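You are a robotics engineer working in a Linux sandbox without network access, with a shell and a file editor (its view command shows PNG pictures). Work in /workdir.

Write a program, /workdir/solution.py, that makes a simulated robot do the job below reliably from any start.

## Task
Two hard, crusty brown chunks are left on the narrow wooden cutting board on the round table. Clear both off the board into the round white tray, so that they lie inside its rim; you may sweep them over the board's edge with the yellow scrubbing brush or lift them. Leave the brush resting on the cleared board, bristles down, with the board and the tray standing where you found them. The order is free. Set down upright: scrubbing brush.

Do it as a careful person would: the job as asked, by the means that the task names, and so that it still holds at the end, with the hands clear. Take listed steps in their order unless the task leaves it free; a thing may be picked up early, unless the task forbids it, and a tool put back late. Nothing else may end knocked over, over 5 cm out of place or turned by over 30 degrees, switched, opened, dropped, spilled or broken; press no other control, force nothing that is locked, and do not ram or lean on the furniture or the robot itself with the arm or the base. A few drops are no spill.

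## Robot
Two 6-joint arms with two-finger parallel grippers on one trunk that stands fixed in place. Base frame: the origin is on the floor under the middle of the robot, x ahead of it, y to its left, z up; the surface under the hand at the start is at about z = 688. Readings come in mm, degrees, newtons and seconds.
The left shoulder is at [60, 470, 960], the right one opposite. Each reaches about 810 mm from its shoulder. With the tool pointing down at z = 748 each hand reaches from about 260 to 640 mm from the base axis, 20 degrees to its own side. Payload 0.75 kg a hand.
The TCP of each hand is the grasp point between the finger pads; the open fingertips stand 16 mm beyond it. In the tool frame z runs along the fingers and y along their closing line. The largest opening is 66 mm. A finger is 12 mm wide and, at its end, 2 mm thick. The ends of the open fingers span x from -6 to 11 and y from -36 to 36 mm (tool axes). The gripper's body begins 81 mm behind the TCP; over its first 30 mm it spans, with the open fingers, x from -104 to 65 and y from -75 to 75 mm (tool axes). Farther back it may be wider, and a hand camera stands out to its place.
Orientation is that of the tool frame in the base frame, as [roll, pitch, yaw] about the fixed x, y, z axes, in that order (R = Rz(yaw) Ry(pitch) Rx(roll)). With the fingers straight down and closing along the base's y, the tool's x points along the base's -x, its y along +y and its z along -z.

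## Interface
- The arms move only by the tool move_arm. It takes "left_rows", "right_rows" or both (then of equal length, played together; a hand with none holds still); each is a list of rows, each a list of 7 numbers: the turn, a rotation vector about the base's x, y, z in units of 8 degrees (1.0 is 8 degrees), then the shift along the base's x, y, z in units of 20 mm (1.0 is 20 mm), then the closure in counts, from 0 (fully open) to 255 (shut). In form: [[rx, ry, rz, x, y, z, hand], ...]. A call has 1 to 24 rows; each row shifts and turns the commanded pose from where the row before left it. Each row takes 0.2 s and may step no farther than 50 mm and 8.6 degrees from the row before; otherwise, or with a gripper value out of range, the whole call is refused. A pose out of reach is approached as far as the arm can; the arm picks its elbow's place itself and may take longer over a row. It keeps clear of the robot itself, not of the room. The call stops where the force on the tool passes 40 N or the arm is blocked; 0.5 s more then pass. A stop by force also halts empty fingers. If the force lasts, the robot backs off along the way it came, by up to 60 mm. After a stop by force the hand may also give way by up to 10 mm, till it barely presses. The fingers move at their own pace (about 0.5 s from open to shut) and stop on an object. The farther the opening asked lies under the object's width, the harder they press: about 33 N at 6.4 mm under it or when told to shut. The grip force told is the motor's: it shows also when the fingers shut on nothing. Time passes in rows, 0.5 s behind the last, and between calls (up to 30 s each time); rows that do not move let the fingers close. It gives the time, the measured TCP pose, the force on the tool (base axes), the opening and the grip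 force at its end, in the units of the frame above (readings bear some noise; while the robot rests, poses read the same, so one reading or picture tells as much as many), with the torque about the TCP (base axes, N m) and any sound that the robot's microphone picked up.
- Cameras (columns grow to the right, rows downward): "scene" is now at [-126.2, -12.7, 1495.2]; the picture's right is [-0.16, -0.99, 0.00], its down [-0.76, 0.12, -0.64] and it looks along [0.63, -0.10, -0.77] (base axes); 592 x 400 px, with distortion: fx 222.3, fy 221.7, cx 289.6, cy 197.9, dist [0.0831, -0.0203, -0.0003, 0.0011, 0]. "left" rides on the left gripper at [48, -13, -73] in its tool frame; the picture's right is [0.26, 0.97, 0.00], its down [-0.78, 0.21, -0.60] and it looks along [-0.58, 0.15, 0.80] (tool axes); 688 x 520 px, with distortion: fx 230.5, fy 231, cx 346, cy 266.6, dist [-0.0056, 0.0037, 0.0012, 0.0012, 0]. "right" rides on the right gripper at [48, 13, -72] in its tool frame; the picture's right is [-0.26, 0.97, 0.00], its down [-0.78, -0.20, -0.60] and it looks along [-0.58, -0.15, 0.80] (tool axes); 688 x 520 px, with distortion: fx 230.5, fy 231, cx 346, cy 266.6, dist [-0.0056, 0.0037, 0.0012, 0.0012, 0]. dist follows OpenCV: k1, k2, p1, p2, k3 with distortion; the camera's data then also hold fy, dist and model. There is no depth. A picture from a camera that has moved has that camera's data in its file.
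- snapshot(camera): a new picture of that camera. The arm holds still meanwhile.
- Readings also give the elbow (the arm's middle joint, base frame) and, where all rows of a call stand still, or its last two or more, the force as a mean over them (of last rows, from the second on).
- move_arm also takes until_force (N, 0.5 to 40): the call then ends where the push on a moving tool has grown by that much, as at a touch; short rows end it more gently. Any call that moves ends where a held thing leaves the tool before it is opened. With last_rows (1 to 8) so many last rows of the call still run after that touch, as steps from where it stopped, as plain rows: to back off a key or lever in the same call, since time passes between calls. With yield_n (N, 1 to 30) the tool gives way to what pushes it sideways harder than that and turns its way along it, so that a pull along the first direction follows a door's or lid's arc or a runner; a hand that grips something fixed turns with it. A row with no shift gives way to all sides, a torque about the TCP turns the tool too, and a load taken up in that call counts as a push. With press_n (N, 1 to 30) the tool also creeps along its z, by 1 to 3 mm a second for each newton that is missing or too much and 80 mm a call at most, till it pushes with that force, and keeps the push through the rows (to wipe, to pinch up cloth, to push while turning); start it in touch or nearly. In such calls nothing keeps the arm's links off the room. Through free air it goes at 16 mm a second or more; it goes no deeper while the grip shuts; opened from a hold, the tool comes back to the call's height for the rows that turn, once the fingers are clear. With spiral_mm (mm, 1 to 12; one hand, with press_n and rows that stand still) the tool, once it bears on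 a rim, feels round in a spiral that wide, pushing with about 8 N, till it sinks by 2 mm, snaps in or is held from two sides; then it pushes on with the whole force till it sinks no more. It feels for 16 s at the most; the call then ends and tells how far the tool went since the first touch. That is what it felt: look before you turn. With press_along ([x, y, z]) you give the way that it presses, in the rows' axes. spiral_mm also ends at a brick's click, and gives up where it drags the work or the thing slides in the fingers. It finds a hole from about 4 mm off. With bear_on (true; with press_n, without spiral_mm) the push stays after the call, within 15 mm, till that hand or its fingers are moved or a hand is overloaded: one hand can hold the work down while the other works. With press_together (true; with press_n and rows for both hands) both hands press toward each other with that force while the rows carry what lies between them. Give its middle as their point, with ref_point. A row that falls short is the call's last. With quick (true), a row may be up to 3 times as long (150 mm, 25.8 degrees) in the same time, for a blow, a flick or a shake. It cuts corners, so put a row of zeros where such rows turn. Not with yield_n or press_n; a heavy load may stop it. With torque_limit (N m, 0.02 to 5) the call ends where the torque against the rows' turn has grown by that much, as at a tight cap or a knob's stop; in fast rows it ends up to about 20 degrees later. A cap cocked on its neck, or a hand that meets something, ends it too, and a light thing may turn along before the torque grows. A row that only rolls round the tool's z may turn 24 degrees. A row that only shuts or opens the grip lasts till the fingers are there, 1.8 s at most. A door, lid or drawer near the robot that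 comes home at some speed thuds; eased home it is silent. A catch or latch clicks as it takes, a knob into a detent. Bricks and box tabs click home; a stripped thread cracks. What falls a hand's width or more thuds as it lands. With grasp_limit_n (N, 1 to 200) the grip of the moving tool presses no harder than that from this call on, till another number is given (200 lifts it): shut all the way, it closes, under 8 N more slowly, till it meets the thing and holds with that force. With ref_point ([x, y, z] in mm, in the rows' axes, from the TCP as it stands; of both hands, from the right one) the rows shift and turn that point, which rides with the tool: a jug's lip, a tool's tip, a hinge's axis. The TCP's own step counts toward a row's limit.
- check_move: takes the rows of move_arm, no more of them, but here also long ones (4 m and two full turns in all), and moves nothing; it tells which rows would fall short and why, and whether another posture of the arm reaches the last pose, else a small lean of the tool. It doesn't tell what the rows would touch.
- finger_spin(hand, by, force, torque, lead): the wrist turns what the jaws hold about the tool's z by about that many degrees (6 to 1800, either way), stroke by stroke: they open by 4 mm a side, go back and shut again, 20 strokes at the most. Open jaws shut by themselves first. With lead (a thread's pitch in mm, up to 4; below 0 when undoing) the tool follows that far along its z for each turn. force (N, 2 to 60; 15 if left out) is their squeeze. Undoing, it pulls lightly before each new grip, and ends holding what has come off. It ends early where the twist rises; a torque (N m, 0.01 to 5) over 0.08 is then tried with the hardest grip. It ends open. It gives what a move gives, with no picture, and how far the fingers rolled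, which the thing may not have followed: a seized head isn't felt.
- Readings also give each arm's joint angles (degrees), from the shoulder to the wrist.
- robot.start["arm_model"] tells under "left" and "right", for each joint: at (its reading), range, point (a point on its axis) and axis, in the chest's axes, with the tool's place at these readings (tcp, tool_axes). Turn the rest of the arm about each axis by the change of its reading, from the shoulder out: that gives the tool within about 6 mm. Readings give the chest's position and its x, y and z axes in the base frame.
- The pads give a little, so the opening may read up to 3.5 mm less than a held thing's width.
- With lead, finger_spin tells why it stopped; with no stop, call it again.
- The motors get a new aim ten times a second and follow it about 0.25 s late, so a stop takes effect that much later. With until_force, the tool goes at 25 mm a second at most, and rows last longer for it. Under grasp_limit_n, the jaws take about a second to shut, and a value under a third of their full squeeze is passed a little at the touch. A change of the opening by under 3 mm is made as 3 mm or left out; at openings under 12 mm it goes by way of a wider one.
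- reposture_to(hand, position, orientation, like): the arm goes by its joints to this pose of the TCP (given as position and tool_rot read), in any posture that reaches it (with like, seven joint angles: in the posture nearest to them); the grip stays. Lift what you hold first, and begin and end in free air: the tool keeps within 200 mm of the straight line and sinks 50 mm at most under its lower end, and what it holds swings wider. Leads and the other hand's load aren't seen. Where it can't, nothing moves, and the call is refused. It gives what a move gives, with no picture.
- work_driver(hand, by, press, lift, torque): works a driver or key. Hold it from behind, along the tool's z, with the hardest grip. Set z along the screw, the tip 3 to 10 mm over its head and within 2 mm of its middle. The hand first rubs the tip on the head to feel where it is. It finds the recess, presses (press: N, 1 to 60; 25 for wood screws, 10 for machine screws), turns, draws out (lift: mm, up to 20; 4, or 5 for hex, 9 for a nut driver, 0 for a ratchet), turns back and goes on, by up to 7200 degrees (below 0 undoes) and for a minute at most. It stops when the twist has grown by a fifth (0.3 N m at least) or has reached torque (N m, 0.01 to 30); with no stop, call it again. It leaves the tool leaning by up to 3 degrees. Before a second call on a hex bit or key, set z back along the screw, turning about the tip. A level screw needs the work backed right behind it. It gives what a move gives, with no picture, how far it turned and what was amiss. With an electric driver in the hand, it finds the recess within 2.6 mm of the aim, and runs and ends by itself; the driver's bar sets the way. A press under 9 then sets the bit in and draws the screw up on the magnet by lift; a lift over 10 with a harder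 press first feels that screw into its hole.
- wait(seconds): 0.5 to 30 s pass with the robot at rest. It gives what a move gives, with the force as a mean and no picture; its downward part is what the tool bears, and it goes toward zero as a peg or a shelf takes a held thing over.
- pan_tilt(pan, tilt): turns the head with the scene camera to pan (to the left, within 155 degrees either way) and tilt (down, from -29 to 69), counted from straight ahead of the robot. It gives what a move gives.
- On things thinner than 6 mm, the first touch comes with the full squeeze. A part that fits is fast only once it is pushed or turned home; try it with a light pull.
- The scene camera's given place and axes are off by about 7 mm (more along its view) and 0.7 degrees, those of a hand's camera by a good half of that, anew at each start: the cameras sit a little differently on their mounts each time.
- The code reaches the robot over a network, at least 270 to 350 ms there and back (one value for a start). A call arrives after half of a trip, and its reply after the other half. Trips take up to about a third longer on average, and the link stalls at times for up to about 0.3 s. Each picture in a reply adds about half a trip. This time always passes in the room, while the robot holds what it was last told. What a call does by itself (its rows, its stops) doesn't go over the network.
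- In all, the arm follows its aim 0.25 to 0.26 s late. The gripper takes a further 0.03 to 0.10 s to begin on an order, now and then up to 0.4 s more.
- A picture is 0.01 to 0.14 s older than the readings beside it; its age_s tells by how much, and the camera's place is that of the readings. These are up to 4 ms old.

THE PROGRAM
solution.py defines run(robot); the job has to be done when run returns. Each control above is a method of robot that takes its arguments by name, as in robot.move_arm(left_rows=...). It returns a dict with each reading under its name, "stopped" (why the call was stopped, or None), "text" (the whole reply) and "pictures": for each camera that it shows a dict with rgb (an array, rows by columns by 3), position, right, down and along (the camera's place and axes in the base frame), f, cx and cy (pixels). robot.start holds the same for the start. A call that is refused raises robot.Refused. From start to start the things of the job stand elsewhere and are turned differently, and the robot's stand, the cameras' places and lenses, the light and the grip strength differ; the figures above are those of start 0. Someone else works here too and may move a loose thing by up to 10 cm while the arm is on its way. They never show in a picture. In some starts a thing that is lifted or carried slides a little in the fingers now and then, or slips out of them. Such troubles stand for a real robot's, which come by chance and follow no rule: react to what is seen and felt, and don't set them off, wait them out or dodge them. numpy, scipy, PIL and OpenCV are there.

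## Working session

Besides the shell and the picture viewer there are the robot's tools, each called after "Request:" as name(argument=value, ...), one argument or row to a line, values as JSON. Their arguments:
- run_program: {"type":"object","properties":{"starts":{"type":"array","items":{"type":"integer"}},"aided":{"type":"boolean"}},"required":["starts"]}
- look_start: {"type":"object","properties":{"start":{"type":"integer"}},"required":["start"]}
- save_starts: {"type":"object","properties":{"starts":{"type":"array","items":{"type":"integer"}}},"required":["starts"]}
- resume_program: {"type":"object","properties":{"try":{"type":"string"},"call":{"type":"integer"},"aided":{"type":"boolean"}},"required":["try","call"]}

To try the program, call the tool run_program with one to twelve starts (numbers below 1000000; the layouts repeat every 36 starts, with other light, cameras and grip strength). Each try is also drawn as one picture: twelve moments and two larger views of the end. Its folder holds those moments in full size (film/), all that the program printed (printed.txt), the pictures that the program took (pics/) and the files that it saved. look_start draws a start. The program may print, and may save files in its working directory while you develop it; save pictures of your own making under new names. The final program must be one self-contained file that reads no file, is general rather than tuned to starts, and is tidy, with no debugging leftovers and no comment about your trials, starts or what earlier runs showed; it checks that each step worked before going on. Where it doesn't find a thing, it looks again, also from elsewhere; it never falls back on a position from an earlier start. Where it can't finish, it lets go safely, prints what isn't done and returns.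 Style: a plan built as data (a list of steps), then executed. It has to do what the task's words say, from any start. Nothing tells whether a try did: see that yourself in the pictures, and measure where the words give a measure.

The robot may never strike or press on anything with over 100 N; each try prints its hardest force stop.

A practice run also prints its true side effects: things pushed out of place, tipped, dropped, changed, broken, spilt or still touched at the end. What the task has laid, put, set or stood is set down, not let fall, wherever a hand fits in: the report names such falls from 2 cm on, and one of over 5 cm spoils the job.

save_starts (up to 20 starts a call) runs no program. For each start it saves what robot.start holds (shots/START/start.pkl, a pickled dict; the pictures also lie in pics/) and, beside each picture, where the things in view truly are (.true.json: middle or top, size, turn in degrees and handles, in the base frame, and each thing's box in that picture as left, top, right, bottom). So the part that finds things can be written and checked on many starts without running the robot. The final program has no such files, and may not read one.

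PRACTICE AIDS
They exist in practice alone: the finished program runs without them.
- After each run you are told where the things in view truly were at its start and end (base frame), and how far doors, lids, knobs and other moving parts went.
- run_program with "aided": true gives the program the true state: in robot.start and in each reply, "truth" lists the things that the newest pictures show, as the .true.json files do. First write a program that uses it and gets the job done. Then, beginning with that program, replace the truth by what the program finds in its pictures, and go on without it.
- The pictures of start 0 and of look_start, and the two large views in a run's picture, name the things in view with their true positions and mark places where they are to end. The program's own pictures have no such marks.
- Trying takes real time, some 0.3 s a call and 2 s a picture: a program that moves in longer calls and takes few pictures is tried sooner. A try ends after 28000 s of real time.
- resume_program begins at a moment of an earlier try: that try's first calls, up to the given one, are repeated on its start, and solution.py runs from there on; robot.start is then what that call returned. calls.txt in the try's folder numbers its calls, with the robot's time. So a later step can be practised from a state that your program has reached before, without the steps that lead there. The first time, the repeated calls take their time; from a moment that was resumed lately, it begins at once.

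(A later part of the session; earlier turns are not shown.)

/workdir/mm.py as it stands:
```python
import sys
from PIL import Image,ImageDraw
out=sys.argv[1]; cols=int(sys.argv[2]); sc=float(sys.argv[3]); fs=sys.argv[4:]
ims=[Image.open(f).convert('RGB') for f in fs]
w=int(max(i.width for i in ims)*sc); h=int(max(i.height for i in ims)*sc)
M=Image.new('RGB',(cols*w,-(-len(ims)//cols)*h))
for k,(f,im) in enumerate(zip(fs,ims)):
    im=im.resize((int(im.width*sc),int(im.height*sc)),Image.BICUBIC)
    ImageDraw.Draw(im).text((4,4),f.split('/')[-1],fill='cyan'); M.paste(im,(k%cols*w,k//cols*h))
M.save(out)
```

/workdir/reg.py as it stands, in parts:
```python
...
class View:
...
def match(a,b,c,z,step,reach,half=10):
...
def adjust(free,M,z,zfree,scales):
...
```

Request:
run_program(
  starts=[2,6,10,14,17,19,23,25],
  aided=true,
)

```text
start 2: the program ran to its end; ended at 31 s after 26 calls; force stops 0; side effects: none; picture: runs/004_start2/film.png
truly, at the start (base frame, mm): panela block middle [375.0, -106.0, 730.0], turned -135.0 degrees; coffee tray top [460.0, 84.0, 705.0], turned -135.0 degrees; panela block middle [290.0, -21.0, 730.0], turned -135.0 degrees; scrubbing brush middle [571.0, -125.0, 742.0], turned -54.0 degrees; fruit board middle [332.0, -64.0, 706.0], turned -45.0 degrees; fabric flower bouquet middle [621.0, 147.0, 941.0], turned -134.0 degrees; round tray middle [460.0, 84.0, 726.0], turned -135.0 degrees
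truly, at the end (base frame, mm): panela block middle [375.0, -106.0, 730.0], turned -135.0 degrees; coffee tray top [460.0, 84.0, 705.0], turned -135.0 degrees; panela block middle [290.0, -21.0, 730.0], turned -135.0 degrees; scrubbing brush middle [571.0, -125.0, 742.0], turned -54.0 degrees; fruit board middle [332.0, -64.0, 706.0], turned -45.0 degrees; round tray middle [460.0, 84.0, 726.0], turned -135.0 degrees; glass vase middle [677.0, 168.0, 800.0], turned -135.0 degrees; fabric flower bouquet middle [621.0, 147.0, 941.0], turned -134.0 degrees
park left t 2.1 pos [ 168.6  274.2 1065.2] err [ 0.6 -4.2  5.2] rot [-0.2 -0.1 -0.1] F [5.1, -10.0, 3.8] gap 65.9 0.0 q [61.0, -25.3, 0.0, 113.7, 0.0, 92.1, 60.9] None []
sv right t 5.5 pos [268.2 -51.8 959.2] err [-1.5 -6.6 -0.8] rot [ 0.1  0.9 -0.5] F [-8.7, -17.6, -4.1] gap 65.9 0.1 q [63.1, 26.9, 0.0, 71.2, 0.9, 87.2, -0.3] None []
sv right t 7.6 pos [ 384.3 -103.3  998.7] err [-4.6 -0.4 -1.3] rot [0.4 0.7 0.4] F [-15.5, -17.9, -8.4] gap 65.9 0.1 q [48.2, 31.6, 0.0, 55.9, 0.8, 97.8, -0.3] None []
sv right t 9.9 pos [ 512.3 -150.   961.3] err [-6.5 -1.3  1.3] rot [0.7 0.2 0.5] F [-17.4, -12.5, -3.5] gap 65.9 0.0 q [35.1, 55.9, 0.0, 18.5, 0.7, 110.4, -0.3] None []
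skip br110
skip br45
brs1 right t 13.0 pos [ 505.8 -166.1  842.3] err [ -7.2  -1.9 -17.7] rot [-0.7  3.1 -0. ] F [21.7, 15.8, -4.3] gap 65.9 0.1 q [33.9, 47.0, 0.0, 58.2, 1.1, 77.7, -60.3] None []
brs2 right t 15.0 pos [ 569.7 -225.   830.1] err [-8.3 -0.2  0.1] rot [0.  1.9 0.1] F [-27.2, -12.1, 0.5] gap 65.9 0.0 q [25.4, 53.8, 0.0, 47.6, 0.8, 80.2, -78.9] None []
brs3 right t 18.4 pos [ 480.8 -185.6  841.6] err [ -7.3  -4.6 -18.4] rot [-0.5  2.4  0.4] F [21.7, 13.4, -3.8] gap 65.9 0.1 q [33.7, 39.7, 0.0, 72.1, 1.0, 70.5, -1.1] None []
k110 right t 20.7 pos [ 340.9 -141.1  831.3] err [-5.  -6.  -8.7] rot [-0.9  1.7  0. ] F [9.5, 12.5, -5.8] gap 65.9 0.1 q [50.1, 17.8, 0.0, 116.3, -2.7, 25.7, 7.3] None []
k45 right t 22.5 pos [ 353.7 -124.1  782.7] err [-9.4 -6.2  3. ] rot [0.1 0.7 0.5] F [-7.7, -9.4, 5.6] gap 65.9 0.2 q [50.2, 27.1, 0.0, 113.4, -3.7, 18.0, 8.0] None []
k110 right t 24.6 pos [255.  -60.2 823.2] err [ -5.9 -10.1 -16.8] rot [-1.7  1.1  0.2] F [0.1, -0.2, -10.1] gap 65.9 0.0 q [68.0, 22.5, 0.0, 110.1, -16.0, 29.9, 35.4] None []
k45 right t 26.4 pos [269.9 -38.3 782.2] err [-8.2 -5.4  2.5] rot [-0.1  0.5  0.4] F [-5.7, -12.4, 5.0] gap 65.9 0.0 q [67.3, 31.0, 0.0, 105.8, -19.0, 24.1, 37.9] None []
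k110 right t 28.1 pos [257.8 -53.8 828.6] err [ -3.1  -3.7 -11.4] rot [-0.8  0.7  0.1] F [6.3, 13.3, -7.4] gap 65.9 0.0 q [68.1, 22.5, 0.0, 109.0, -16.2, 30.2, 35.7] None []
tray right t 30.6 pos [427.7  46.8 808.2] err [-8.9 -4.8 -1.8] rot [0.1 0.5 0.2] F [-14.8, -20.3, 2.9] gap 65.9 0.1 q [54.4, 53.4, 0.0, 55.4, 0.6, 49.4, -0.2] None []

start 6: the program ran to its end; ended at 37 s after 30 calls; force stops 0; side effects: none; picture: runs/004_start6/film.png
truly, at the start (base frame, mm): panela block middle [410.0, -141.0, 730.0], turned -135.0 degrees; coffee tray top [495.0, 48.0, 705.0], turned -135.0 degrees; panela block middle [325.0, -56.0, 730.0], turned -135.0 degrees; scrubbing brush middle [583.0, -160.0, 741.0], turned -135.0 degrees; fruit board middle [368.0, -99.0, 706.0], turned -45.0 degrees; round tray middle [495.0, 48.0, 726.0], turned -135.0 degrees; fabric flower bouquet middle [656.0, 112.0, 941.0], turned -134.0 degrees; glass vase middle [713.0, 132.0, 800.0], turned -135.0 degrees
truly, at the end (base frame, mm): panela block middle [410.0, -141.0, 730.0], turned -135.0 degrees; coffee tray top [495.0, 48.0, 705.0], turned -135.0 degrees; panela block middle [325.0, -56.0, 730.0], turned -135.0 degrees; scrubbing brush middle [583.0, -160.0, 741.0], turned -135.0 degrees; fruit board middle [368.0, -99.0, 706.0], turned -45.0 degrees; round tray middle [495.0, 48.0, 726.0], turned -135.0 degrees; glass vase middle [713.0, 132.0, 800.0], turned -135.0 degrees; fabric flower bouquet middle [656.0, 112.0, 941.0], turned -134.0 degrees
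0.4 -0.3  0. ] F [6.6, -8.3, 6.0] gap 66.0 0.1 q [54.6, -25.1, 0.0, 113.3, 0.0, 92.0, 54.6] None []
sv right t 5.8 pos [296.1 -70.4 961.3] err [ 0.3 -3.5  1.3] rot [ 0.1  0.6 -0.6] F [-6.9, -11.9, -1.2] gap 66.0 0.1 q [59.2, 26.1, 0.0, 72.2, 0.7, 87.0, 0.0] None []
sv right t 8.1 pos [ 407.6 -132.7 1001.2] err [-2.8  0.5  1.2] rot [0.5 0.3 0.2] F [-16.0, -15.6, -6.8] gap 66.0 0.1 q [43.9, 30.0, 0.0, 58.0, 0.5, 96.9, -0.2] None []
sv right t 10.5 pos [ 534.9 -188.2  959.9] err [-1.7  0.2 -0.1] rot [0.4 0.6 0.2] F [-17.7, -11.1, -4.8] gap 66.0 0.0 q [30.5, 55.8, 0.0, 18.9, 0.7, 110.7, -0.2] None []
br110 right t 13.0 pos [ 545.6 -194.2  854.4] err [ -4.5  -1.3 -19.3] rot [-0.7  2.7  0.4] F [18.8, 11.0, -4.7] gap 66.0 0.0 q [26.6, 34.5, 0.0, 82.2, 12.5, 43.0, -26.2] None []
br45 right t 14.8 pos [ 564.5 -178.7  814.3] err [-5.1 -5.3 -0.5] rot [0.4 1.2 0.1] F [-15.0, -8.8, 3.1] gap 66.0 0.0 q [27.2, 41.6, 0.0, 78.1, 13.5, 38.0, -26.7] None []
brs1 right t 17.9 pos [ 520.9 -198.9  860.6] err [-1.9 -3.2  0.6] rot [ 0.4  1.6 -0.6] F [-20.1, -12.0, 0.6] gap 66.0 0.1 q [30.1, 43.2, 0.0, 61.8, 1.1, 76.2, -60.4] None []
brs2 right t 20.1 pos [ 580.  -260.6  830.4] err [-4.1 -0.6  0.4] rot [ 0.1  2.  -0.1] F [-18.2, -6.6, 1.6] gap 66.0 0.2 q [21.6, 52.4, 0.0, 50.2, 0.8, 79.2, -79.1] None []
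brs3 right t 23.8 pos [ 494.7 -214.5  843.5] err [ -2.3  -3.5 -16.5] rot [-0.3  2.   0.2] F [19.1, 11.7, -3.3] gap 66.0 0.1 q [30.1, 38.6, 0.0, 73.8, 0.9, 69.5, -1.1] None []
k110 right t 26.0 pos [ 380.6 -173.4  830.5] err [-0.3 -3.3 -9.5] rot [-0.5  1.9 -0.1] F [10.8, 9.4, -6.2] gap 66.0 0.1 q [41.9, 18.4, 0.0, 115.4, 4.4, 26.0, -6.5] None []
k45 right t 27.8 pos [ 395.  -157.2  782.5] err [-3.1 -4.3  2.8] rot [ 0.4  0.7 -0. ] F [-8.6, -7.7, 4.6] gap 66.0 0.1 q [42.3, 27.6, 0.0, 112.4, 5.4, 18.3, -7.5] None []
k110 right t 30.1 pos [294.9 -94.5 826.1] err [ -1.   -9.4 -13.9] rot [-1.2  1.3  0.1] F [1.5, 0.6, -9.4] gap 66.0 0.0 q [60.3, 20.2, 0.0, 113.6, -11.3, 27.1, 24.3] None []
k45 right t 31.9 pos [310.  -73.4 782.4] err [-3.1 -5.5  2.7] rot [0.1 0.4 0.3] F [-7.0, -10.2, 6.2] gap 66.0 0.0 q [59.9, 29.1, 0.0, 109.5, -14.2, 20.8, 27.0] None []
k110 right t 33.7 pos [295.9 -88.3 829.4] err [  0.   -3.2 -10.6] rot [-0.5  0.8 -0. ] F [7.7, 11.5, -7.1] gap 66.0 0.1 q [60.7, 20.3, 0.0, 112.8, -12.0, 27.1, 25.4] None []
tray right t 36.4 pos [464.7  14.6 808.3] err [-4.6 -2.8 -1.7] rot [0.1 0.5 0. ] F [-16.5, -17.6, 2.3] gap 66.0 0.1 q [50.0, 52.7, 0.0, 56.8, 0.6, 48.8, -0.3] None []

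start 10: the program ran to its end; ended at 37 s after 30 calls; force stops 0; side effects: none; picture: runs/004_start10/film.png
truly, at the start (base frame, mm): panela block middle [375.0, -177.0, 730.0], turned -135.0 degrees; coffee tray top [460.0, 13.0, 705.0], turned -135.0 degrees; panela block middle [290.0, -92.0, 730.0], turned -135.0 degrees; scrubbing brush middle [582.0, -167.0, 741.0], turned -135.0 degrees; fruit board middle [332.0, -134.0, 706.0], turned -45.0 degrees; fabric flower bouquet middle [621.0, 77.0, 941.0], turned -134.0 degrees; round tray middle [460.0, 13.0, 726.0], turned -135.0 degrees; glass vase middle [677.0, 97.0, 800.0], turned -135.0 degrees; wicker basket middle [820.0, -481.0, 931.0], turned -135.0 degrees
truly, at the end (base frame, mm): panela block middle [375.0, -177.0, 730.0], turned -135.0 degrees; coffee tray top [460.0, 13.0, 705.0], turned -135.0 degrees; panela block middle [290.0, -92.0, 730.0], turned -135.0 degrees; scrubbing brush middle [582.0, -167.0, 741.0], turned -135.0 degrees; fruit board middle [332.0, -134.0, 706.0], turned -45.0 degrees; round tray middle [460.0, 13.0, 726.0], turned -135.0 degrees; glass vase middle [677.0, 97.0, 800.0], turned -135.0 degrees; fabric flower bouquet middle [621.0, 77.0, 941.0], turned -134.0 degrees
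[6.1, -8.8, 5.5] gap 66.0 0.0 q [55.9, -25.3, 0.0, 113.3, 0.0, 92.4, 55.8] None []
sv right t 5.7 pos [ 262.8 -108.7  961.2] err [ 1.2 -5.4  1.2] rot [ 0.3  0.2 -0.6] F [-8.2, -14.7, -4.2] gap 66.0 0.2 q [60.6, 16.0, 0.0, 87.9, 0.3, 81.0, -0.2] None []
sv right t 8.0 pos [ 373.8 -169.   999.9] err [-2.8 -0.2 -0.1] rot [ 0.4 -0.1  0.3] F [-13.2, -12.5, -5.4] gap 66.0 0.0 q [43.7, 18.7, 0.0, 76.3, 0.2, 89.7, -0.3] None []
sv right t 10.5 pos [ 500.7 -224.6  959.5] err [-2.5 -1.5 -0.5] rot [0.1 0.3 0.5] F [-19.2, -10.5, -4.3] gap 66.0 0.2 q [29.1, 35.5, 0.0, 56.7, 0.2, 93.1, -0.5] None []
br110 right t 13.0 pos [ 547.7 -201.3  863.3] err [ -1.4  -1.4 -10.4] rot [-0.3  1.6  0.3] F [13.2, 7.1, -0.9] gap 66.0 0.0 q [25.8, 32.9, 0.0, 83.5, 12.7, 42.2, -27.2] None []
br45 right t 14.7 pos [ 564.5 -186.3  813.1] err [-4.1 -5.9 -1.7] rot [0.2 1.  0.1] F [-15.2, -7.2, 2.9] gap 66.0 0.0 q [26.5, 41.1, 0.0, 79.3, 13.7, 37.3, -27.8] None []
brs1 right t 17.7 pos [ 520.2 -205.7  857.8] err [-1.3 -3.6 -2.2] rot [ 0.8  1.2 -0.6] F [-19.5, -10.7, -0.6] gap 66.0 0.1 q [29.4, 42.0, 0.0, 64.5, 1.3, 74.1, -60.5] None []
brs2 right t 19.8 pos [ 579.  -267.7  829.1] err [-3.2 -0.7 -0.9] rot [ 0.4  1.5 -0.3] F [-24.6, -9.2, 0.1] gap 66.0 0.0 q [20.9, 51.0, 0.0, 53.3, 1.0, 77.0, -79.1] None []
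brs3 right t 23.3 pos [ 493.6 -221.7  843.2] err [ -1.9  -4.5 -16.8] rot [-0.5  1.8  0.4] F [19.7, 10.9, -3.3] gap 66.0 0.1 q [29.6, 37.6, 0.0, 75.6, 0.5, 68.7, -1.1] None []
k110 right t 25.7 pos [ 346.  -210.6  834.5] err [ 0.1 -4.5 -5.5] rot [-0.5  1.2 -0.2] F [10.3, 8.2, -5.9] gap 66.0 0.1 q [41.4, 10.7, 0.0, 127.1, 4.4, 21.6, -7.2] None []
k45 right t 27.5 pos [ 359.8 -195.5  783.5] err [-3.3 -6.6  3.8] rot [ 0.1  0.4 -0.1] F [-8.7, -7.1, 5.8] gap 66.0 0.1 q [41.7, 21.4, 0.0, 124.6, 7.5, 12.4, -10.2] None []
k110 right t 29.7 pos [ 259.1 -130.7  830.2] err [-1.8 -9.6 -9.8] rot [-1.2  0.8 -0.2] F [-0.5, -1.8, -9.5] gap 66.0 0.1 q [62.9, 12.8, 0.0, 125.0, -16.4, 23.5, 31.9] None []
k45 right t 31.7 pos [ 274.5 -110.2  783.2] err [-3.6 -6.3  3.5] rot [-0.1  0.1  0.1] F [-4.7, -9.4, 6.6] gap 66.0 0.1 q [62.2, 23.1, 0.0, 121.3, -23.5, 15.9, 38.6] None []
k110 right t 33.5 pos [ 262.4 -124.5  833.4] err [ 1.5 -3.4 -6.6] rot [-0.5  0.2 -0.2] F [6.2, 10.2, -6.8] gap 66.0 0.0 q [63.0, 13.1, 0.0, 123.9, -16.9, 23.5, 32.4] None []
tray right t 36.0 pos [430.1 -23.1 808.7] err [-4.4 -5.3 -1.3] rot [ 0.1  0.1 -0.1] F [-13.0, -14.2, 1.4] gap 66.0 0.1 q [50.3, 42.0, 0.0, 77.7, 0.3, 38.3, -0.2] None []

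start 14: the program ran to its end; ended at 35 s after 30 calls; force stops 0; side effects: none; picture: runs/004_start14/film.png
truly, at the start (base frame, mm): panela block middle [375.0, -177.0, 730.0], turned -135.0 degrees; coffee tray top [460.0, 13.0, 705.0], turned -135.0 degrees; panela block middle [290.0, -92.0, 730.0], turned -135.0 degrees; scrubbing brush middle [549.0, -199.0, 741.0], turned 35.0 degrees; fruit board middle [332.0, -134.0, 706.0], turned -45.0 degrees; fabric flower bouquet middle [621.0, 77.0, 941.0], turned -134.0 degrees; round tray middle [460.0, 13.0, 726.0], turned -135.0 degrees
truly, at the end (base frame, mm): panela block middle [375.0, -177.0, 730.0], turned -135.0 degrees; coffee tray top [460.0, 13.0, 705.0], turned -135.0 degrees; panela block middle [290.0, -92.0, 730.0], turned -135.0 degrees; scrubbing brush middle [549.0, -199.0, 741.0], turned 35.0 degrees; fruit board middle [332.0, -134.0, 706.0], turned -45.0 degrees; round tray middle [460.0, 13.0, 726.0], turned -135.0 degrees; glass vase middle [677.0, 97.0, 800.0], turned -135.0 degrees; fabric flower bouquet middle [621.0, 77.0, 941.0], turned -134.0 degrees
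  0. ] F [5.8, -8.8, 5.5] gap 65.9 0.1 q [62.3, -25.8, 0.0, 113.7, -0.1, 92.3, 62.1] None []
sv right t 5.5 pos [ 261.  -108.8  959.8] err [-0.6 -5.5 -0.2] rot [ 0.2  0.6 -0.6] F [-7.5, -14.5, -1.9] gap 65.9 0.0 q [60.6, 16.0, 0.0, 88.0, 0.6, 81.1, -0.2] None []
sv right t 7.6 pos [ 372.6 -168.4 1000.6] err [-4.   0.4  0.6] rot [0.6 0.1 0.1] F [-13.5, -13.0, -6.7] gap 65.9 0.1 q [43.7, 18.6, 0.0, 76.3, 0.5, 89.8, -0.1] None []
sv right t 9.9 pos [ 498.8 -223.3  960.5] err [-4.4 -0.2  0.5] rot [0.4 0.3 0.2] F [-22.2, -11.6, -5.7] gap 65.9 0.1 q [29.2, 35.2, 0.0, 56.9, 0.5, 93.0, -0.3] None []
br110 right t 12.2 pos [ 506.2 -227.7  859.3] err [ -4.7  -2.  -14.4] rot [-0.5  2.3  0.5] F [16.3, 9.7, -5.0] gap 65.9 0.1 q [26.9, 24.8, 0.0, 98.3, 7.4, 34.7, -13.8] None []
br45 right t 14.0 pos [ 527.3 -215.2  815.6] err [-6.1 -5.3  0.8] rot [0.3 0.9 0.1] F [-13.1, -7.7, 4.8] gap 65.9 0.0 q [27.1, 32.8, 0.0, 94.7, 8.4, 28.7, -14.4] None []
brs1 right t 17.1 pos [ 484.2 -236.2  858.9] err [-3.6 -3.3 -1.1] rot [ 0.6  1.4 -0.7] F [-13.8, -8.3, -1.6] gap 65.9 0.1 q [28.4, 32.9, 0.0, 80.9, 1.2, 67.1, -60.5] None []
brs2 right t 19.0 pos [ 540.6 -299.9  830.6] err [-6.6 -0.9  0.6] rot [ 0.4  1.7 -0.4] F [-19.1, -7.1, 2.2] gap 65.9 0.1 q [19.1, 40.4, 0.0, 73.1, 1.0, 67.9, -80.0] None []
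brs3 right t 22.4 pos [ 456.2 -250.6  848.1] err [ -5.3  -3.1 -11.9] rot [-0.4  1.6 -0.1] F [14.7, 8.3, -4.8] gap 65.9 0.1 q [28.8, 28.8, 0.0, 90.4, 0.5, 62.4, -0.4] None []
k110 right t 24.6 pos [ 345.  -211.5  833.4] err [-0.9 -5.4 -6.6] rot [-0.3  1.4 -0. ] F [11.4, 8.2, -6.1] gap 65.9 0.2 q [41.1, 10.7, 0.0, 127.5, 5.6, 21.3, -8.6] None []
k45 right t 26.4 pos [ 358.5 -196.   783.9] err [-4.6 -7.1  4.2] rot [0.4 0.4 0. ] F [-8.1, -8.2, 5.9] gap 65.9 0.2 q [41.7, 21.1, 0.0, 125.1, 8.5, 12.0, -11.2] None []
k110 right t 28.5 pos [ 257.3 -132.4  829.3] err [ -3.6 -11.3 -10.7] rot [-1.1  0.9 -0.1] F [-0.1, -1.5, -10.1] gap 65.9 0.1 q [62.9, 12.6, 0.0, 125.5, -16.5, 23.1, 32.0] None []
k45 right t 30.2 pos [ 272.4 -109.4  783.7] err [-5.7 -5.5  4. ] rot [ 0.1 -0.   0.2] F [-4.5, -9.6, 6.4] gap 65.9 0.1 q [62.5, 23.0, 0.0, 121.5, -23.9, 15.6, 39.2] None []
k110 right t 31.9 pos [ 259.4 -124.6  833.8] err [-1.5 -3.5 -6.2] rot [-0.3  0.2 -0. ] F [6.9, 11.8, -7.7] gap 65.9 0.1 q [63.4, 12.8, 0.0, 124.3, -17.2, 23.3, 32.9] None []
tray right t 34.5 pos [427.9 -22.6 810.4] err [-6.6 -4.8  0.4] rot [0.4 0.2 0.3] F [-12.1, -14.5, 2.6] gap 65.9 0.0 q [50.4, 41.6, 0.0, 78.2, 0.8, 38.0, -0.8] None []

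start 17: the program ran to its end; ended at 29 s after 26 calls; force stops 0; side effects: none; picture: runs/004_start17/film.png
truly, at the start (base frame, mm): panela block middle [446.0, -177.0, 730.0], turned -135.0 degrees; coffee tray top [531.0, 13.0, 705.0], turned -135.0 degrees; panela block middle [361.0, -92.0, 730.0], turned -135.0 degrees; scrubbing brush middle [653.0, -167.0, 741.0], turned -135.0 degrees; fruit board middle [403.0, -134.0, 706.0], turned -45.0 degrees; round tray middle [531.0, 13.0, 726.0], turned -135.0 degrees; fabric flower bouquet middle [692.0, 77.0, 941.0], turned -134.0 degrees; glass vase middle [748.0, 97.0, 800.0], turned -135.0 degrees
truly, at the end (base frame, mm): panela block middle [446.0, -177.0, 730.0], turned -135.0 degrees; coffee tray top [531.0, 13.0, 705.0], turned -135.0 degrees; panela block middle [361.0, -92.0, 730.0], turned -135.0 degrees; scrubbing brush middle [653.0, -167.0, 741.0], turned -135.0 degrees; fruit board middle [403.0, -134.0, 706.0], turned -45.0 degrees; round tray middle [531.0, 13.0, 726.0], turned -135.0 degrees; glass vase middle [748.0, 97.0, 800.0], turned -135.0 degrees; fabric flower bouquet middle [692.0, 77.0, 941.0], turned -134.0 degrees
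park left t 2.7 pos [ 186.7  284.2 1067.1] err [ 4.  -3.2  7.1] rot [-0.5 -0.2  0. ] F [8.1, -7.3, 3.8] gap 66.0 0.1 q [55.6, -25.2, 0.0, 113.3, 0.1, 92.2, 55.5] None []
sv right t 5.5 pos [325.6 -90.1 961.5] err [ 1.8 -3.3  1.5] rot [ 0.5  0.2 -0.6] F [-11.7, -17.0, -5.0] gap 66.0 0.1 q [54.9, 25.6, 0.0, 72.9, 0.4, 86.3, -0.1] None []
sv right t 7.6 pos [ 431.8 -160.1 1002.2] err [-1.4  1.3  2.2] rot [0.4 0.3 0.3] F [-18.7, -15.3, -7.9] gap 66.0 0.0 q [39.6, 30.0, 0.0, 57.9, 0.5, 97.1, -0.3] None []
sv right t 9.9 pos [ 552.6 -225.2  960.6] err [-2.3  0.6  0.6] rot [0.3 0.1 0.3] F [-25.8, -12.8, -6.3] gap 66.0 0.0 q [26.3, 52.8, 0.0, 24.5, 0.3, 107.7, -0.3] None []
br110 right t 12.3 pos [ 616.9 -201.3  858. ] err [ -3.2  -1.4 -15.7] rot [-0.2  2.   0.4] F [20.4, 7.6, -0.1] gap 66.0 0.0 q [22.6, 46.2, 0.0, 59.9, 12.4, 53.3, -28.3] None []
br45 right t 14.0 pos [ 637.3 -185.8  812. ] err [-2.3 -5.4 -2.8] rot [0.3 1.  0.4] F [-24.4, -11.3, 3.4] gap 66.0 0.0 q [23.2, 55.2, 0.0, 51.9, 12.6, 51.0, -28.1] None []
skip brs1
skip brs2
brs3 right t 16.2 pos [ 558.9 -216.8  834.5] err [ -5.1  -4.3 -25.5] rot [-0.5  2.2  0.1] F [-1.2, -1.1, -8.0] gap 66.0 0.1 q [26.7, 52.2, 0.0, 49.9, 0.5, 80.1, -0.6] None []
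k110 right t 18.5 pos [ 416.9 -210.4  831.1] err [ 0.  -4.3 -8.9] rot [-0.4  1.4 -0.1] F [13.5, 8.4, -5.8] gap 66.0 0.0 q [34.0, 19.1, 0.0, 114.3, 10.1, 26.8, -19.0] None []
k45 right t 20.1 pos [ 429.3 -193.8  783.3] err [-4.8 -4.9  3.6] rot [ 0.4  0.4 -0.1] F [-10.1, -6.9, 5.7] gap 66.0 0.0 q [34.9, 28.0, 0.0, 111.6, 13.0, 19.3, -21.4] None []
k110 right t 22.2 pos [ 331.7 -123.5  832.3] err [-0.2 -2.4 -7.7] rot [-0.3  0.7 -0.2] F [9.2, 11.2, -7.2] gap 66.0 0.1 q [53.2, 18.4, 0.0, 115.3, -6.5, 25.3, 13.7] None []
k45 right t 23.9 pos [ 342.7 -109.4  783.4] err [-6.4 -5.5  3.7] rot [0.2 0.2 0.2] F [-9.1, -9.8, 6.0] gap 66.0 0.1 q [53.0, 27.5, 0.0, 112.5, -8.3, 18.4, 15.2] None []
k110 right t 25.5 pos [ 331.6 -122.4  831.5] err [-0.3 -1.3 -8.5] rot [-0.2  0.6 -0.2] F [8.5, 10.9, -7.9] gap 66.0 0.0 q [53.2, 18.7, 0.0, 115.1, -6.5, 25.2, 13.7] None []
tray right t 28.0 pos [499.5 -18.5 809.4] err [-3.6 -2.9 -0.6] rot [0.5 0.2 0.1] F [-18.4, -17.7, 2.7] gap 66.0 0.1 q [45.6, 52.0, 0.0, 58.2, 0.7, 47.7, -0.5] None []

start 19: the program ran to its end; ended at 29 s after 26 calls; force stops 0; side effects: none; picture: runs/004_start19/film.png
truly, at the start (base frame, mm): panela block middle [410.0, -141.0, 730.0], turned -135.0 degrees; coffee tray top [495.0, 48.0, 705.0], turned -135.0 degrees; panela block middle [325.0, -56.0, 730.0], turned -135.0 degrees; scrubbing brush middle [618.0, -132.0, 741.0], turned -135.0 degrees; fruit board middle [368.0, -99.0, 706.0], turned -45.0 degrees; fabric flower bouquet middle [656.0, 112.0, 941.0], turned -134.0 degrees; round tray middle [495.0, 48.0, 726.0], turned -135.0 degrees
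truly, at the end (base frame, mm): panela block middle [410.0, -141.0, 730.0], turned -135.0 degrees; coffee tray top [495.0, 48.0, 705.0], turned -135.0 degrees; panela block middle [325.0, -56.0, 730.0], turned -135.0 degrees; scrubbing brush middle [618.0, -132.0, 741.0], turned -135.0 degrees; fruit board middle [368.0, -99.0, 706.0], turned -45.0 degrees; round tray middle [495.0, 48.0, 726.0], turned -135.0 degrees; glass vase middle [713.0, 132.0, 800.0], turned -135.0 degrees; fabric flower bouquet middle [656.0, 112.0, 941.0], turned -134.0 degrees
park left t 2.1 pos [ 169.6  275.1 1066.1] err [ 1.4 -3.3  6.1] rot [-0.3 -0.1  0.1] F [4.0, -9.6, 4.9] gap 65.9 0.1 q [60.6, -25.4, 0.0, 113.7, 0.0, 92.1, 60.6] None []
sv right t 5.3 pos [295.5 -69.7 962.2] err [-0.3 -2.8  2.2] rot [ 0.6  0.4 -0.5] F [-10.2, -15.1, -4.3] gap 65.9 0.1 q [59.3, 25.8, 0.0, 72.4, 0.6, 86.6, 0.0] None []
sv right t 7.4 pos [ 407.8 -133.5 1001.1] err [-2.6 -0.3  1.1] rot [0.6 0.3 0.3] F [-15.7, -14.5, -6.5] gap 65.9 0.2 q [43.8, 29.8, 0.0, 58.3, 0.7, 96.7, -0.4] None []
sv right t 9.9 pos [ 535.5 -186.6  955.7] err [-1.1  1.8 -4.3] rot [0.2 0.6 0.2] F [6.4, 5.3, 3.1] gap 65.9 0.0 q [30.6, 56.4, 0.0, 18.4, 0.5, 110.6, 0.0] None []
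br110 right t 12.2 pos [ 578.6 -167.   849.7] err [ -6.5  -2.1 -24. ] rot [-1.   2.7  0.3] F [21.9, 11.7, -4.8] gap 65.9 0.0 q [27.8, 42.9, 0.0, 67.6, 10.2, 48.8, -22.7] None []
br45 right t 13.9 pos [ 599.7 -150.4  814.1] err [-4.9 -5.  -0.7] rot [0.2 1.  0.2] F [-17.4, -9.9, 2.7] gap 65.9 0.1 q [28.2, 50.5, 0.0, 60.8, 10.7, 46.0, -22.8] None []
skip brs1
skip brs2
brs3 right t 16.2 pos [ 526.6 -187.7  835.6] err [ -5.9  -3.9 -24.4] rot [-0.4  2.   0.1] F [0.4, -0.1, -8.6] gap 65.9 0.1 q [30.9, 48.1, 0.0, 57.5, 0.7, 76.4, -0.5] None []
k110 right t 18.6 pos [ 379.3 -174.5  831.2] err [-1.6 -4.4 -8.8] rot [-0.7  1.5 -0.1] F [11.0, 9.9, -5.7] gap 65.9 0.1 q [42.1, 18.0, 0.0, 116.0, 3.6, 25.6, -5.8] None []
k45 right t 20.4 pos [ 394.9 -158.3  783.6] err [-3.2 -5.4  3.9] rot [ 0.2  0.6 -0.1] F [-7.3, -7.2, 5.3] gap 65.9 0.0 q [42.3, 27.4, 0.0, 112.6, 4.8, 18.4, -6.9] None []
k110 right t 22.5 pos [293.4 -93.8 827.5] err [ -2.5  -8.7 -12.5] rot [-1.2  1.2  0. ] F [0.0, -0.8, -9.9] gap 65.9 0.2 q [60.6, 20.0, 0.0, 113.7, -11.8, 27.3, 25.2] None []
k45 right t 24.3 pos [308.5 -73.8 783.2] err [-4.6 -5.9  3.5] rot [-0.   0.3  0.2] F [-5.6, -9.7, 5.4] gap 65.9 0.1 q [60.2, 28.9, 0.0, 109.7, -14.9, 20.9, 28.0] None []
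k110 right t 26.1 pos [295.1 -89.1 829.4] err [ -0.8  -4.  -10.6] rot [-0.6  0.6 -0.1] F [6.9, 11.3, -8.2] gap 65.9 0.1 q [60.8, 20.1, 0.0, 113.1, -12.5, 27.0, 26.0] None []
tray right t 28.7 pos [464.9  13.5 808.9] err [-4.4 -3.9 -1.1] rot [0.2 0.3 0.2] F [-14.2, -15.9, 2.0] gap 65.9 0.0 q [49.9, 52.4, 0.0, 57.5, 0.6, 48.2, -0.5] None []

start 23: the program ran to its end; ended at 29 s after 26 calls; force stops 0; side effects: none; picture: runs/004_start23/film.png
truly, at the start (base frame, mm): panela block middle [410.0, -141.0, 730.0], turned -135.0 degrees; coffee tray top [495.0, 48.0, 705.0], turned -135.0 degrees; panela block middle [325.0, -56.0, 730.0], turned -135.0 degrees; scrubbing brush middle [618.0, -132.0, 741.0], turned -135.0 degrees; fruit board middle [368.0, -99.0, 706.0], turned -45.0 degrees; round tray middle [495.0, 48.0, 726.0], turned -135.0 degrees; fabric flower bouquet middle [656.0, 112.0, 941.0], turned -134.0 degrees; glass vase middle [713.0, 132.0, 800.0], turned -135.0 degrees
truly, at the end (base frame, mm): panela block middle [410.0, -141.0, 730.0], turned -135.0 degrees; coffee tray top [495.0, 48.0, 705.0], turned -135.0 degrees; panela block middle [325.0, -56.0, 730.0], turned -135.0 degrees; scrubbing brush middle [618.0, -132.0, 741.0], turned -135.0 degrees; fruit board middle [368.0, -99.0, 706.0], turned -45.0 degrees; round tray middle [495.0, 48.0, 726.0], turned -135.0 degrees; glass vase middle [713.0, 132.0, 800.0], turned -135.0 degrees; fabric flower bouquet middle [656.0, 112.0, 941.0], turned -134.0 degrees
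park left t 2.3 pos [ 197.2  290.2 1064.1] err [ 5.6 -3.5  4.1] rot [-0.4 -0.3  0. ] F [6.2, -9.3, 5.3] gap 66.0 0.1 q [52.6, -25.1, 0.0, 113.8, 0.1, 91.5, 52.5] None []
sv right t 5.5 pos [293.5 -69.7 960.4] err [-2.3 -2.8  0.4] rot [ 0.2  0.9 -0.5] F [-9.6, -16.9, -4.7] gap 66.0 0.0 q [59.4, 26.0, 0.0, 72.5, 0.9, 86.9, 0.0] None []
sv right t 7.6 pos [ 407.2 -134.9  998.3] err [-3.2 -1.7 -1.7] rot [0.5 0.8 0.3] F [-15.8, -15.5, -6.5] gap 66.0 0.1 q [43.6, 29.8, 0.0, 59.0, 0.8, 96.4, -0.5] None []
sv right t 9.9 pos [ 533.9 -188.5  957.2] err [-2.7 -0.1 -2.8] rot [0.3 0.9 0.3] F [-20.1, -13.0, -4.7] gap 66.0 0.0 q [30.5, 55.0, 0.0, 21.1, 0.7, 109.7, -0.2] None []
br110 right t 12.2 pos [ 580.  -165.9  852.7] err [ -5.1  -1.  -21. ] rot [-0.6  2.8  0.4] F [19.8, 11.3, -3.4] gap 66.0 0.2 q [27.7, 43.0, 0.0, 66.9, 10.7, 49.4, -22.9] None []
br45 right t 14.0 pos [ 598.4 -148.4  812.8] err [-6.2 -3.  -2. ] rot [0.3 1.4 0.5] F [-19.5, -11.0, 3.5] gap 66.0 0.1 q [28.3, 50.7, 0.0, 60.6, 11.1, 46.4, -23.1] None []
skip brs1
skip brs2
brs3 right t 16.3 pos [ 526.4 -189.1  833.2] err [ -6.1  -5.3 -26.8] rot [-0.4  2.7 -0. ] F [-1.3, -1.4, -8.5] gap 66.0 0.1 q [30.7, 48.5, 0.0, 57.1, 1.0, 76.8, -0.7] None []
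k110 right t 18.6 pos [ 379. -174.  830.] err [ -1.9  -3.9 -10. ] rot [-0.5  1.8  0.2] F [10.2, 9.5, -5.9] gap 66.0 0.1 q [42.0, 18.3, 0.0, 115.9, 4.5, 25.6, -6.8] None []
k45 right t 20.4 pos [ 393.1 -159.1  782.1] err [-5.  -6.2  2.4] rot [0.2 1.  0.2] F [-8.6, -8.2, 5.0] gap 66.0 0.0 q [42.2, 27.5, 0.0, 112.8, 5.9, 18.5, -8.2] None []
k110 right t 22.5 pos [292.4 -95.7 825.9] err [ -3.5 -10.6 -14.1] rot [-1.4  1.6  0.2] F [0.1, -2.1, -9.5] gap 66.0 0.1 q [60.4, 20.0, 0.0, 113.9, -10.9, 27.3, 24.1] None []
k45 right t 24.2 pos [308.2 -75.3 781.8] err [-4.9 -7.4  2.1] rot [-0.1  0.8  0.4] F [-5.2, -9.9, 5.1] gap 66.0 0.0 q [59.9, 29.0, 0.0, 109.8, -13.7, 20.9, 26.4] None []
k110 right t 26.0 pos [295.4 -89.3 829.1] err [ -0.5  -4.2 -10.9] rot [-0.7  1.   0.1] F [6.5, 11.8, -6.8] gap 66.0 0.0 q [60.6, 20.3, 0.0, 112.8, -11.4, 27.3, 24.7] None []
tray right t 28.5 pos [463.6  12.9 805.9] err [-5.7 -4.5 -4.1] rot [0.2 1.  0.5] F [-15.5, -17.9, 1.9] gap 66.0 0.0 q [49.8, 52.7, 0.0, 57.4, 1.4, 48.5, -1.3] None []

start 25: the program ran to its end; ended at 35 s after 30 calls; force stops 0; side effects: none; picture: runs/004_start25/film.png
truly, at the start (base frame, mm): panela block middle [340.0, -141.0, 730.0], turned -135.0 degrees; coffee tray top [425.0, 48.0, 705.0], turned -135.0 degrees; panela block middle [255.0, -56.0, 730.0], turned -135.0 degrees; scrubbing brush middle [547.0, -132.0, 741.0], turned -135.0 degrees; fruit board middle [297.0, -99.0, 706.0], turned -45.0 degrees; fabric flower bouquet middle [585.0, 112.0, 941.0], turned -134.0 degrees; round tray middle [425.0, 48.0, 726.0], turned -135.0 degrees; glass vase middle [642.0, 132.0, 800.0], turned -135.0 degrees
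truly, at the end (base frame, mm): panela block middle [340.0, -141.0, 730.0], turned -135.0 degrees; coffee tray top [425.0, 48.0, 705.0], turned -135.0 degrees; panela block middle [255.0, -56.0, 730.0], turned -135.0 degrees; scrubbing brush middle [547.0, -132.0, 741.0], turned -135.0 degrees; fruit board middle [297.0, -99.0, 706.0], turned -45.0 degrees; round tray middle [425.0, 48.0, 726.0], turned -135.0 degrees; glass vase middle [642.0, 132.0, 800.0], turned -135.0 degrees; fabric flower bouquet middle [585.0, 112.0, 941.0], turned -134.0 degrees
4  0. ] F [6.9, -6.9, 6.0] gap 66.0 0.0 q [53.3, -25.5, 0.0, 113.7, 0.0, 91.9, 53.1] None []
sv right t 5.6 pos [235.  -88.7 961.8] err [-1.2 -5.3  1.8] rot [-0.1  0.9 -0.7] F [-6.7, -15.7, -3.0] gap 66.0 0.0 q [65.0, 17.4, 0.0, 85.7, 0.8, 82.4, 0.0] None []
sv right t 7.9 pos [ 352.4 -140.9 1000.9] err [-3.6 -1.2  0.9] rot [0.3 0.5 0.2] F [-9.8, -11.2, -4.8] gap 66.0 0.1 q [48.1, 20.1, 0.0, 74.0, 0.6, 91.1, -0.3] None []
sv right t 10.5 pos [ 484.1 -184.8  959.6] err [-2.3 -0.8 -0.4] rot [0.4 0.6 0.3] F [-13.9, -8.0, -1.9] gap 66.0 0.0 q [33.6, 37.4, 0.0, 53.2, 0.7, 94.7, -0.5] None []
br110 right t 12.8 pos [ 510.  -167.2  856.9] err [ -4.1  -2.3 -16.8] rot [-0.7  2.4  0.4] F [16.7, 12.7, -4.5] gap 66.0 0.0 q [31.6, 31.0, 0.0, 88.0, 10.0, 39.5, -20.1] None []
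br45 right t 14.4 pos [ 529.2 -151.5  814.3] err [-4.4 -6.1 -0.5] rot [0.1 1.2 0.1] F [-14.7, -8.7, 3.1] gap 66.0 0.0 q [32.0, 38.7, 0.0, 83.6, 10.8, 34.8, -20.6] None []
brs1 right t 17.3 pos [ 487.2 -175.   859.3] err [-2.3 -3.1 -0.7] rot [ 0.4  1.6 -0.8] F [-19.9, -12.8, -0.4] gap 66.0 0.1 q [34.2, 39.8, 0.0, 68.3, 1.3, 72.9, -60.2] None []
brs2 right t 19.2 pos [ 550.  -232.6  829.8] err [-5.3 -0.9 -0.2] rot [ 0.1  2.1 -0.2] F [-23.7, -10.3, 0.4] gap 66.0 0.1 q [25.5, 48.3, 0.0, 58.4, 1.0, 75.2, -79.4] None []
brs3 right t 22.6 pos [ 462.2 -193.1  844.9] err [ -2.6  -4.1 -15.1] rot [-0.3  1.9  0.1] F [18.7, 11.6, -3.3] gap 66.0 0.0 q [34.2, 35.3, 0.0, 79.6, 0.8, 66.9, -1.1] None []
k110 right t 24.9 pos [ 310.4 -173.9  835.1] err [-0.5 -3.8 -4.9] rot [-0.3  1.4  0.1] F [8.9, 10.3, -5.8] gap 66.0 0.1 q [50.4, 10.9, 0.0, 126.8, -3.3, 21.7, 8.4] None []
k45 right t 26.6 pos [ 322.8 -157.4  784.2] err [-5.3 -4.5  4.5] rot [0.2 0.7 0.4] F [-6.8, -9.3, 5.6] gap 66.0 0.1 q [50.6, 21.5, 0.0, 124.1, -5.9, 13.0, 10.8] None []
k110 right t 28.8 pos [224.7 -95.4 828.6] err [ -1.2 -10.3 -11.4] rot [-1.4  1.   0.1] F [0.1, -1.8, -9.6] gap 66.0 0.1 q [70.6, 15.7, 0.0, 120.6, -19.8, 26.8, 41.7] None []
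k45 right t 30.5 pos [235.1 -81.3 812.2] err [ -8.  -13.4  32.5] rot [ 0.5  0.2 -0.2] F [-2.3, -11.2, 7.6] gap 65.8 0.0 q [69.8, 19.8, 0.0, 118.7, -23.1, 22.7, 44.9] None []
k110 right t 32.2 pos [218.1 -95.5 859.8] err [ -7.8 -10.4  19.8] rot [-0.5  0.5  0. ] F [5.2, 13.2, -5.1] gap 66.0 0.1 q [71.7, 10.8, 0.0, 120.4, -18.4, 30.9, 40.9] None []
tray right t 34.8 pos [389.6   1.  836.6] err [-12.4 -14.3  26.6] rot [0.2 0.6 0.1] F [-11.2, -15.5, 1.5] gap 66.0 0.0 q [54.8, 38.5, 0.0, 78.5, 1.1, 41.3, -0.7] None []
```

```bash
cd /workdir; cat > o4.py <<'E'
from reg import *
import vis
L=pickle.load(open('runs/004_start25/log.pkl','rb'))
print([l for l in L[-2][3]['text'].split('\n') if not l.startswith(('left_','right_','chest'))], [k for k in L[-2][3] if not k.startswith(('left_','right_','chest'))])
for s in [2,6,10,14,17,19,23,25]:
    L=pickle.load(open(f'runs/004_start{s}/log.pkl','rb'))
    T=L[0][2]['truth']; tr=[t for t in T if t['name']=='round tray'][0]['centre']; c=[tr[0],tr[1]-25]
    V=[View(r['pictures'][cam],[0.7,7] if cam=='scene' else [3,7]) for tag,cam,r,last in L]
    base=V[:4]; z=688
    for step,reach,sc in[(2.5,55,(12,4,2)),(1.5,12,(2,1)),(1,4,(.7,))]:
        M=[m for i,a in enumerate(base) for b in base[:i] if (m:=match(a,b,c,z,step,reach))]
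        z,e=adjust(base,M,z,1,sc)
    print(s,round(z,1),[int((x<1).sum()) for x in e],base[0].x.round(1),base[1].x.round(1))
    o=[]
    for v in V[4:]:
        for step,reach,sc in[(2,40,(15,5,2)),(1,5,(2,1))]:
            M=[m for b in base[1:] if (m:=match(v,b,c,z,step,reach))]
            _,e=adjust([v],M,z,0,sc)
        o.append(int(sum((x<1).sum() for x in e)))
    print('   ',o, np.ptp([v.x for v in V[1:]],axis=0).round(1))
    pickle.dump((V,z,[l[0] for l in L],T,[l[3] for l in L]),open(f'V{s}.pkl','wb'))
E
python3 o4.py; python3 mm.py v/a.png 4 0.7 runs/004_start2/pics/0{03,05,07,09}*.png runs/004_start6/pics/0[0-9][0-9]_right.png; ls runs/004_start2/pics | tr '\n' ' '
```

```text
['clock: 32.2', "right joints allow a turn about the tool's z of: [130.0, -210.0]", 'head pan, tilt: [-10.4, 52.6]'] ['stopped', 'text', 'clock', "right joints allow a turn about the tool's z of", 'head pan, tilt', 'truth', 'pictures']
000_left.json 000_left.png 000_right.json 000_right.png 000_scene.json 000_scene.png 002_scene.json 002_scene.png 004_right.json 004_right.png 007_right.json 007_right.png 009_right.json 009_right.png 012_right.json 012_right.png 014_right.json 014_right.png 017_right.json 017_right.png 019_right.json 019_right.png 021_right.json 021_right.png 024_right.json 024_right.png 026_right.json 026_right.png 028_right.json 028_right.png 031_right.json 031_right.png Traceback (most recent call last):
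  File "/workdir/o4.py", line 7, in <module>
    T=L[0][2]['truth']; tr=[t for t in T if t['name']=='round tray'][0]['centre']; c=[tr[0],tr[1]-25]
                           ~~~~~~~~~~~~~~~~~~~~~~~~~~~~~~~~~~~~~~~~~^^^
IndexError: list index out of range
Traceback (most recent call last):
  File "/workdir/mm.py", line 4, in <module>
    ims=[Image.open(f).convert('RGB') for f in fs]
         ~~~~~~~~~~^^^
FileNotFoundError: [Errno 2] No such file or directory: 'runs/004_start2/pics/003*.png'
```

```bash
cd /workdir; sed -i "s|T=L\[0\]\[2\]\['truth'\];|T=json.load(open(f'shots/{s}/pics/000_scene.true.json'))['things'];|" o4.py; python3 - <<'E'
import pickle
L=pickle.load(open('/workdir/runs/004_start25/log.pkl','rb'))
print([l for l in L[-3][3]['text'].split('\n') if not l.startswith(('left_','right_','chest'))])
L=pickle.load(open('/workdir/runs/004_start2/log.pkl','rb'))
print([t['name'] for t in L[0][2]['truth']])
E
python3 o4.py | tail -n +2; python3 mm.py v/a.png 4 0.7 runs/004_start2/pics/{002_scene,004_right,007_right,009_right}.png runs/004_start6/pics/0{12,14,17,19,22,24,26,35}_right.png || ls runs/004_start6/pics/*.png | tr '\n' ' '
```

```text
['clock: 30.5', "right hand out of reach, approached as far as the arm can: row 2 (row 2: the arm would meet the robot's body; short by 30.0 mm and 0.0 degrees)", "right joints allow a turn about the tool's z of: [60.0, 0.0]", 'head pan, tilt: [-10.4, 52.6]']
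['panela block', 'coffee tray', 'panela block', 'scrubbing brush', 'fruit board']
2 713.2 [234, 186, 171, 167, 105, 209] [-0.4 -0.6 -0.1 -0.3  7.4 -0.7] [-2.3  2.   5.3  6.1 -1.   6.6]
    [320, 217, 404, 343, 200, 259, 83, 279, 96] [ 4.3  7.7  2.  16.3 14.2 21.4]
6 711.0 [237, 225, 159, 119, 64, 195] [ 0.2  0.2  0.3  3.5 -1.   3.2] [ 1.9  2.  -2.1 -3.   0.6 -1.1]
    [264, 193, 405, 233, 434, 405, 277, 283, 138, 282, 19] [ 1.7  1.2  2.4 10.   6.3  7.1]
10 712.3 [148, 182, 140, 113, 62, 155] [-0.2  0.5 -0.2 -0.5 -7.5  1.8] [ 0.1 -2.  -2.6 -0.5  2.7 -0.5]
    [150, 85, 262, 131, 283, 309, 213, 234, 112, 234, 14] [ 2.4  1.6  1.5 11.4  3.1  7.3]
14 694.6 [196, 195, 159, 116, 55, 191] [-0.6  0.6  0.3 -5.7  1.1 -9.5] [-0.3  1.4 -3.5 -2.9 -1.4  2.9]
    [299, 201, 412, 223, 409, 498, 325, 322, 183, 282, 73] [2.3 1.2 0.7 9.6 7.3 6.4]
17 691.6 [313, 283, 206, 194, 155, 217] [  0.1   0.2   0.5  -3.8   9.  -10.1] [ 1.5  3.7  1.2 -0.1 -1.3  3.6]
    [204, 133, 447, 485, 300, 323, 218, 315, 79] [2.8 2.2 3.7 3.8 3.8 6.8]
19 702.8 [254, 229, 181, 150, 116, 196] [-0.4  0.4 -0.  -0.4  2.2 -1.2] [ 1.5  1.5  1.3  0.7 -0.   1. ]
    [193, 118, 428, 404, 256, 261, 162, 265, 43] [1.4 2.  1.9 4.2 3.4 2. ]
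23 718.4 [244, 187, 145, 120, 87, 183] [-0.7  0.4 -0.4 -0.9 -3.1  1.5] [-1.7 -1.9  1.4  2.8  0.7 -0.2]
    [201, 122, 403, 354, 243, 255, 97, 266, 16] [1.4 1.5 2.9 8.2 4.6 7.1]
25 699.0 [198, 158, 153, 146, 107, 188] [-1.1 -0.  -0.3 -0.7  7.5 -2.3] [ 0.7  0.   4.9  2.1 -3.5  0.8]
    [229, 164, 380, 132, 424, 449, 275, 140, 148, 218, 175] [2.  2.3 0.7 7.4 6.  2.6]
runs/004_start6/pics/000_left.png runs/004_start6/pics/000_right.png runs/004_start6/pics/000_scene.png runs/004_start6/pics/002_scene.png runs/004_start6/pics/004_right.png runs/004_start6/pics/007_right.png runs/004_start6/pics/009_right.png runs/004_start6/pics/011_right.png runs/004_start6/pics/014_right.png runs/004_start6/pics/016_right.png runs/004_start6/pics/019_right.png runs/004_start6/pics/021_right.png runs/004_start6/pics/024_right.png runs/004_start6/pics/026_right.png runs/004_start6/pics/028_right.png runs/004_start6/pics/031_right.png runs/004_start6/pics/033_right.png runs/004_start6/pics/035_right.png Traceback (most recent call last):
  File "/workdir/mm.py", line 4, in <module>
    ims=[Image.open(f).convert('RGB') for f in fs]
         ~~~~~~~~~~^^^
    fp = builtins.open(filename, "rb")
FileNotFoundError: [Errno 2] No such file or directory: 'runs/004_start6/pics/012_right.png'
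```

```bash
cd /workdir; python3 mm.py v/a.png 4 0.7 runs/004_start2/pics/{002_scene,004_right,007_right,009_right}.png runs/004_start6/pics/0{11,14,16,19,21,24,26,35}_right.png
```

```text
(no output)
```

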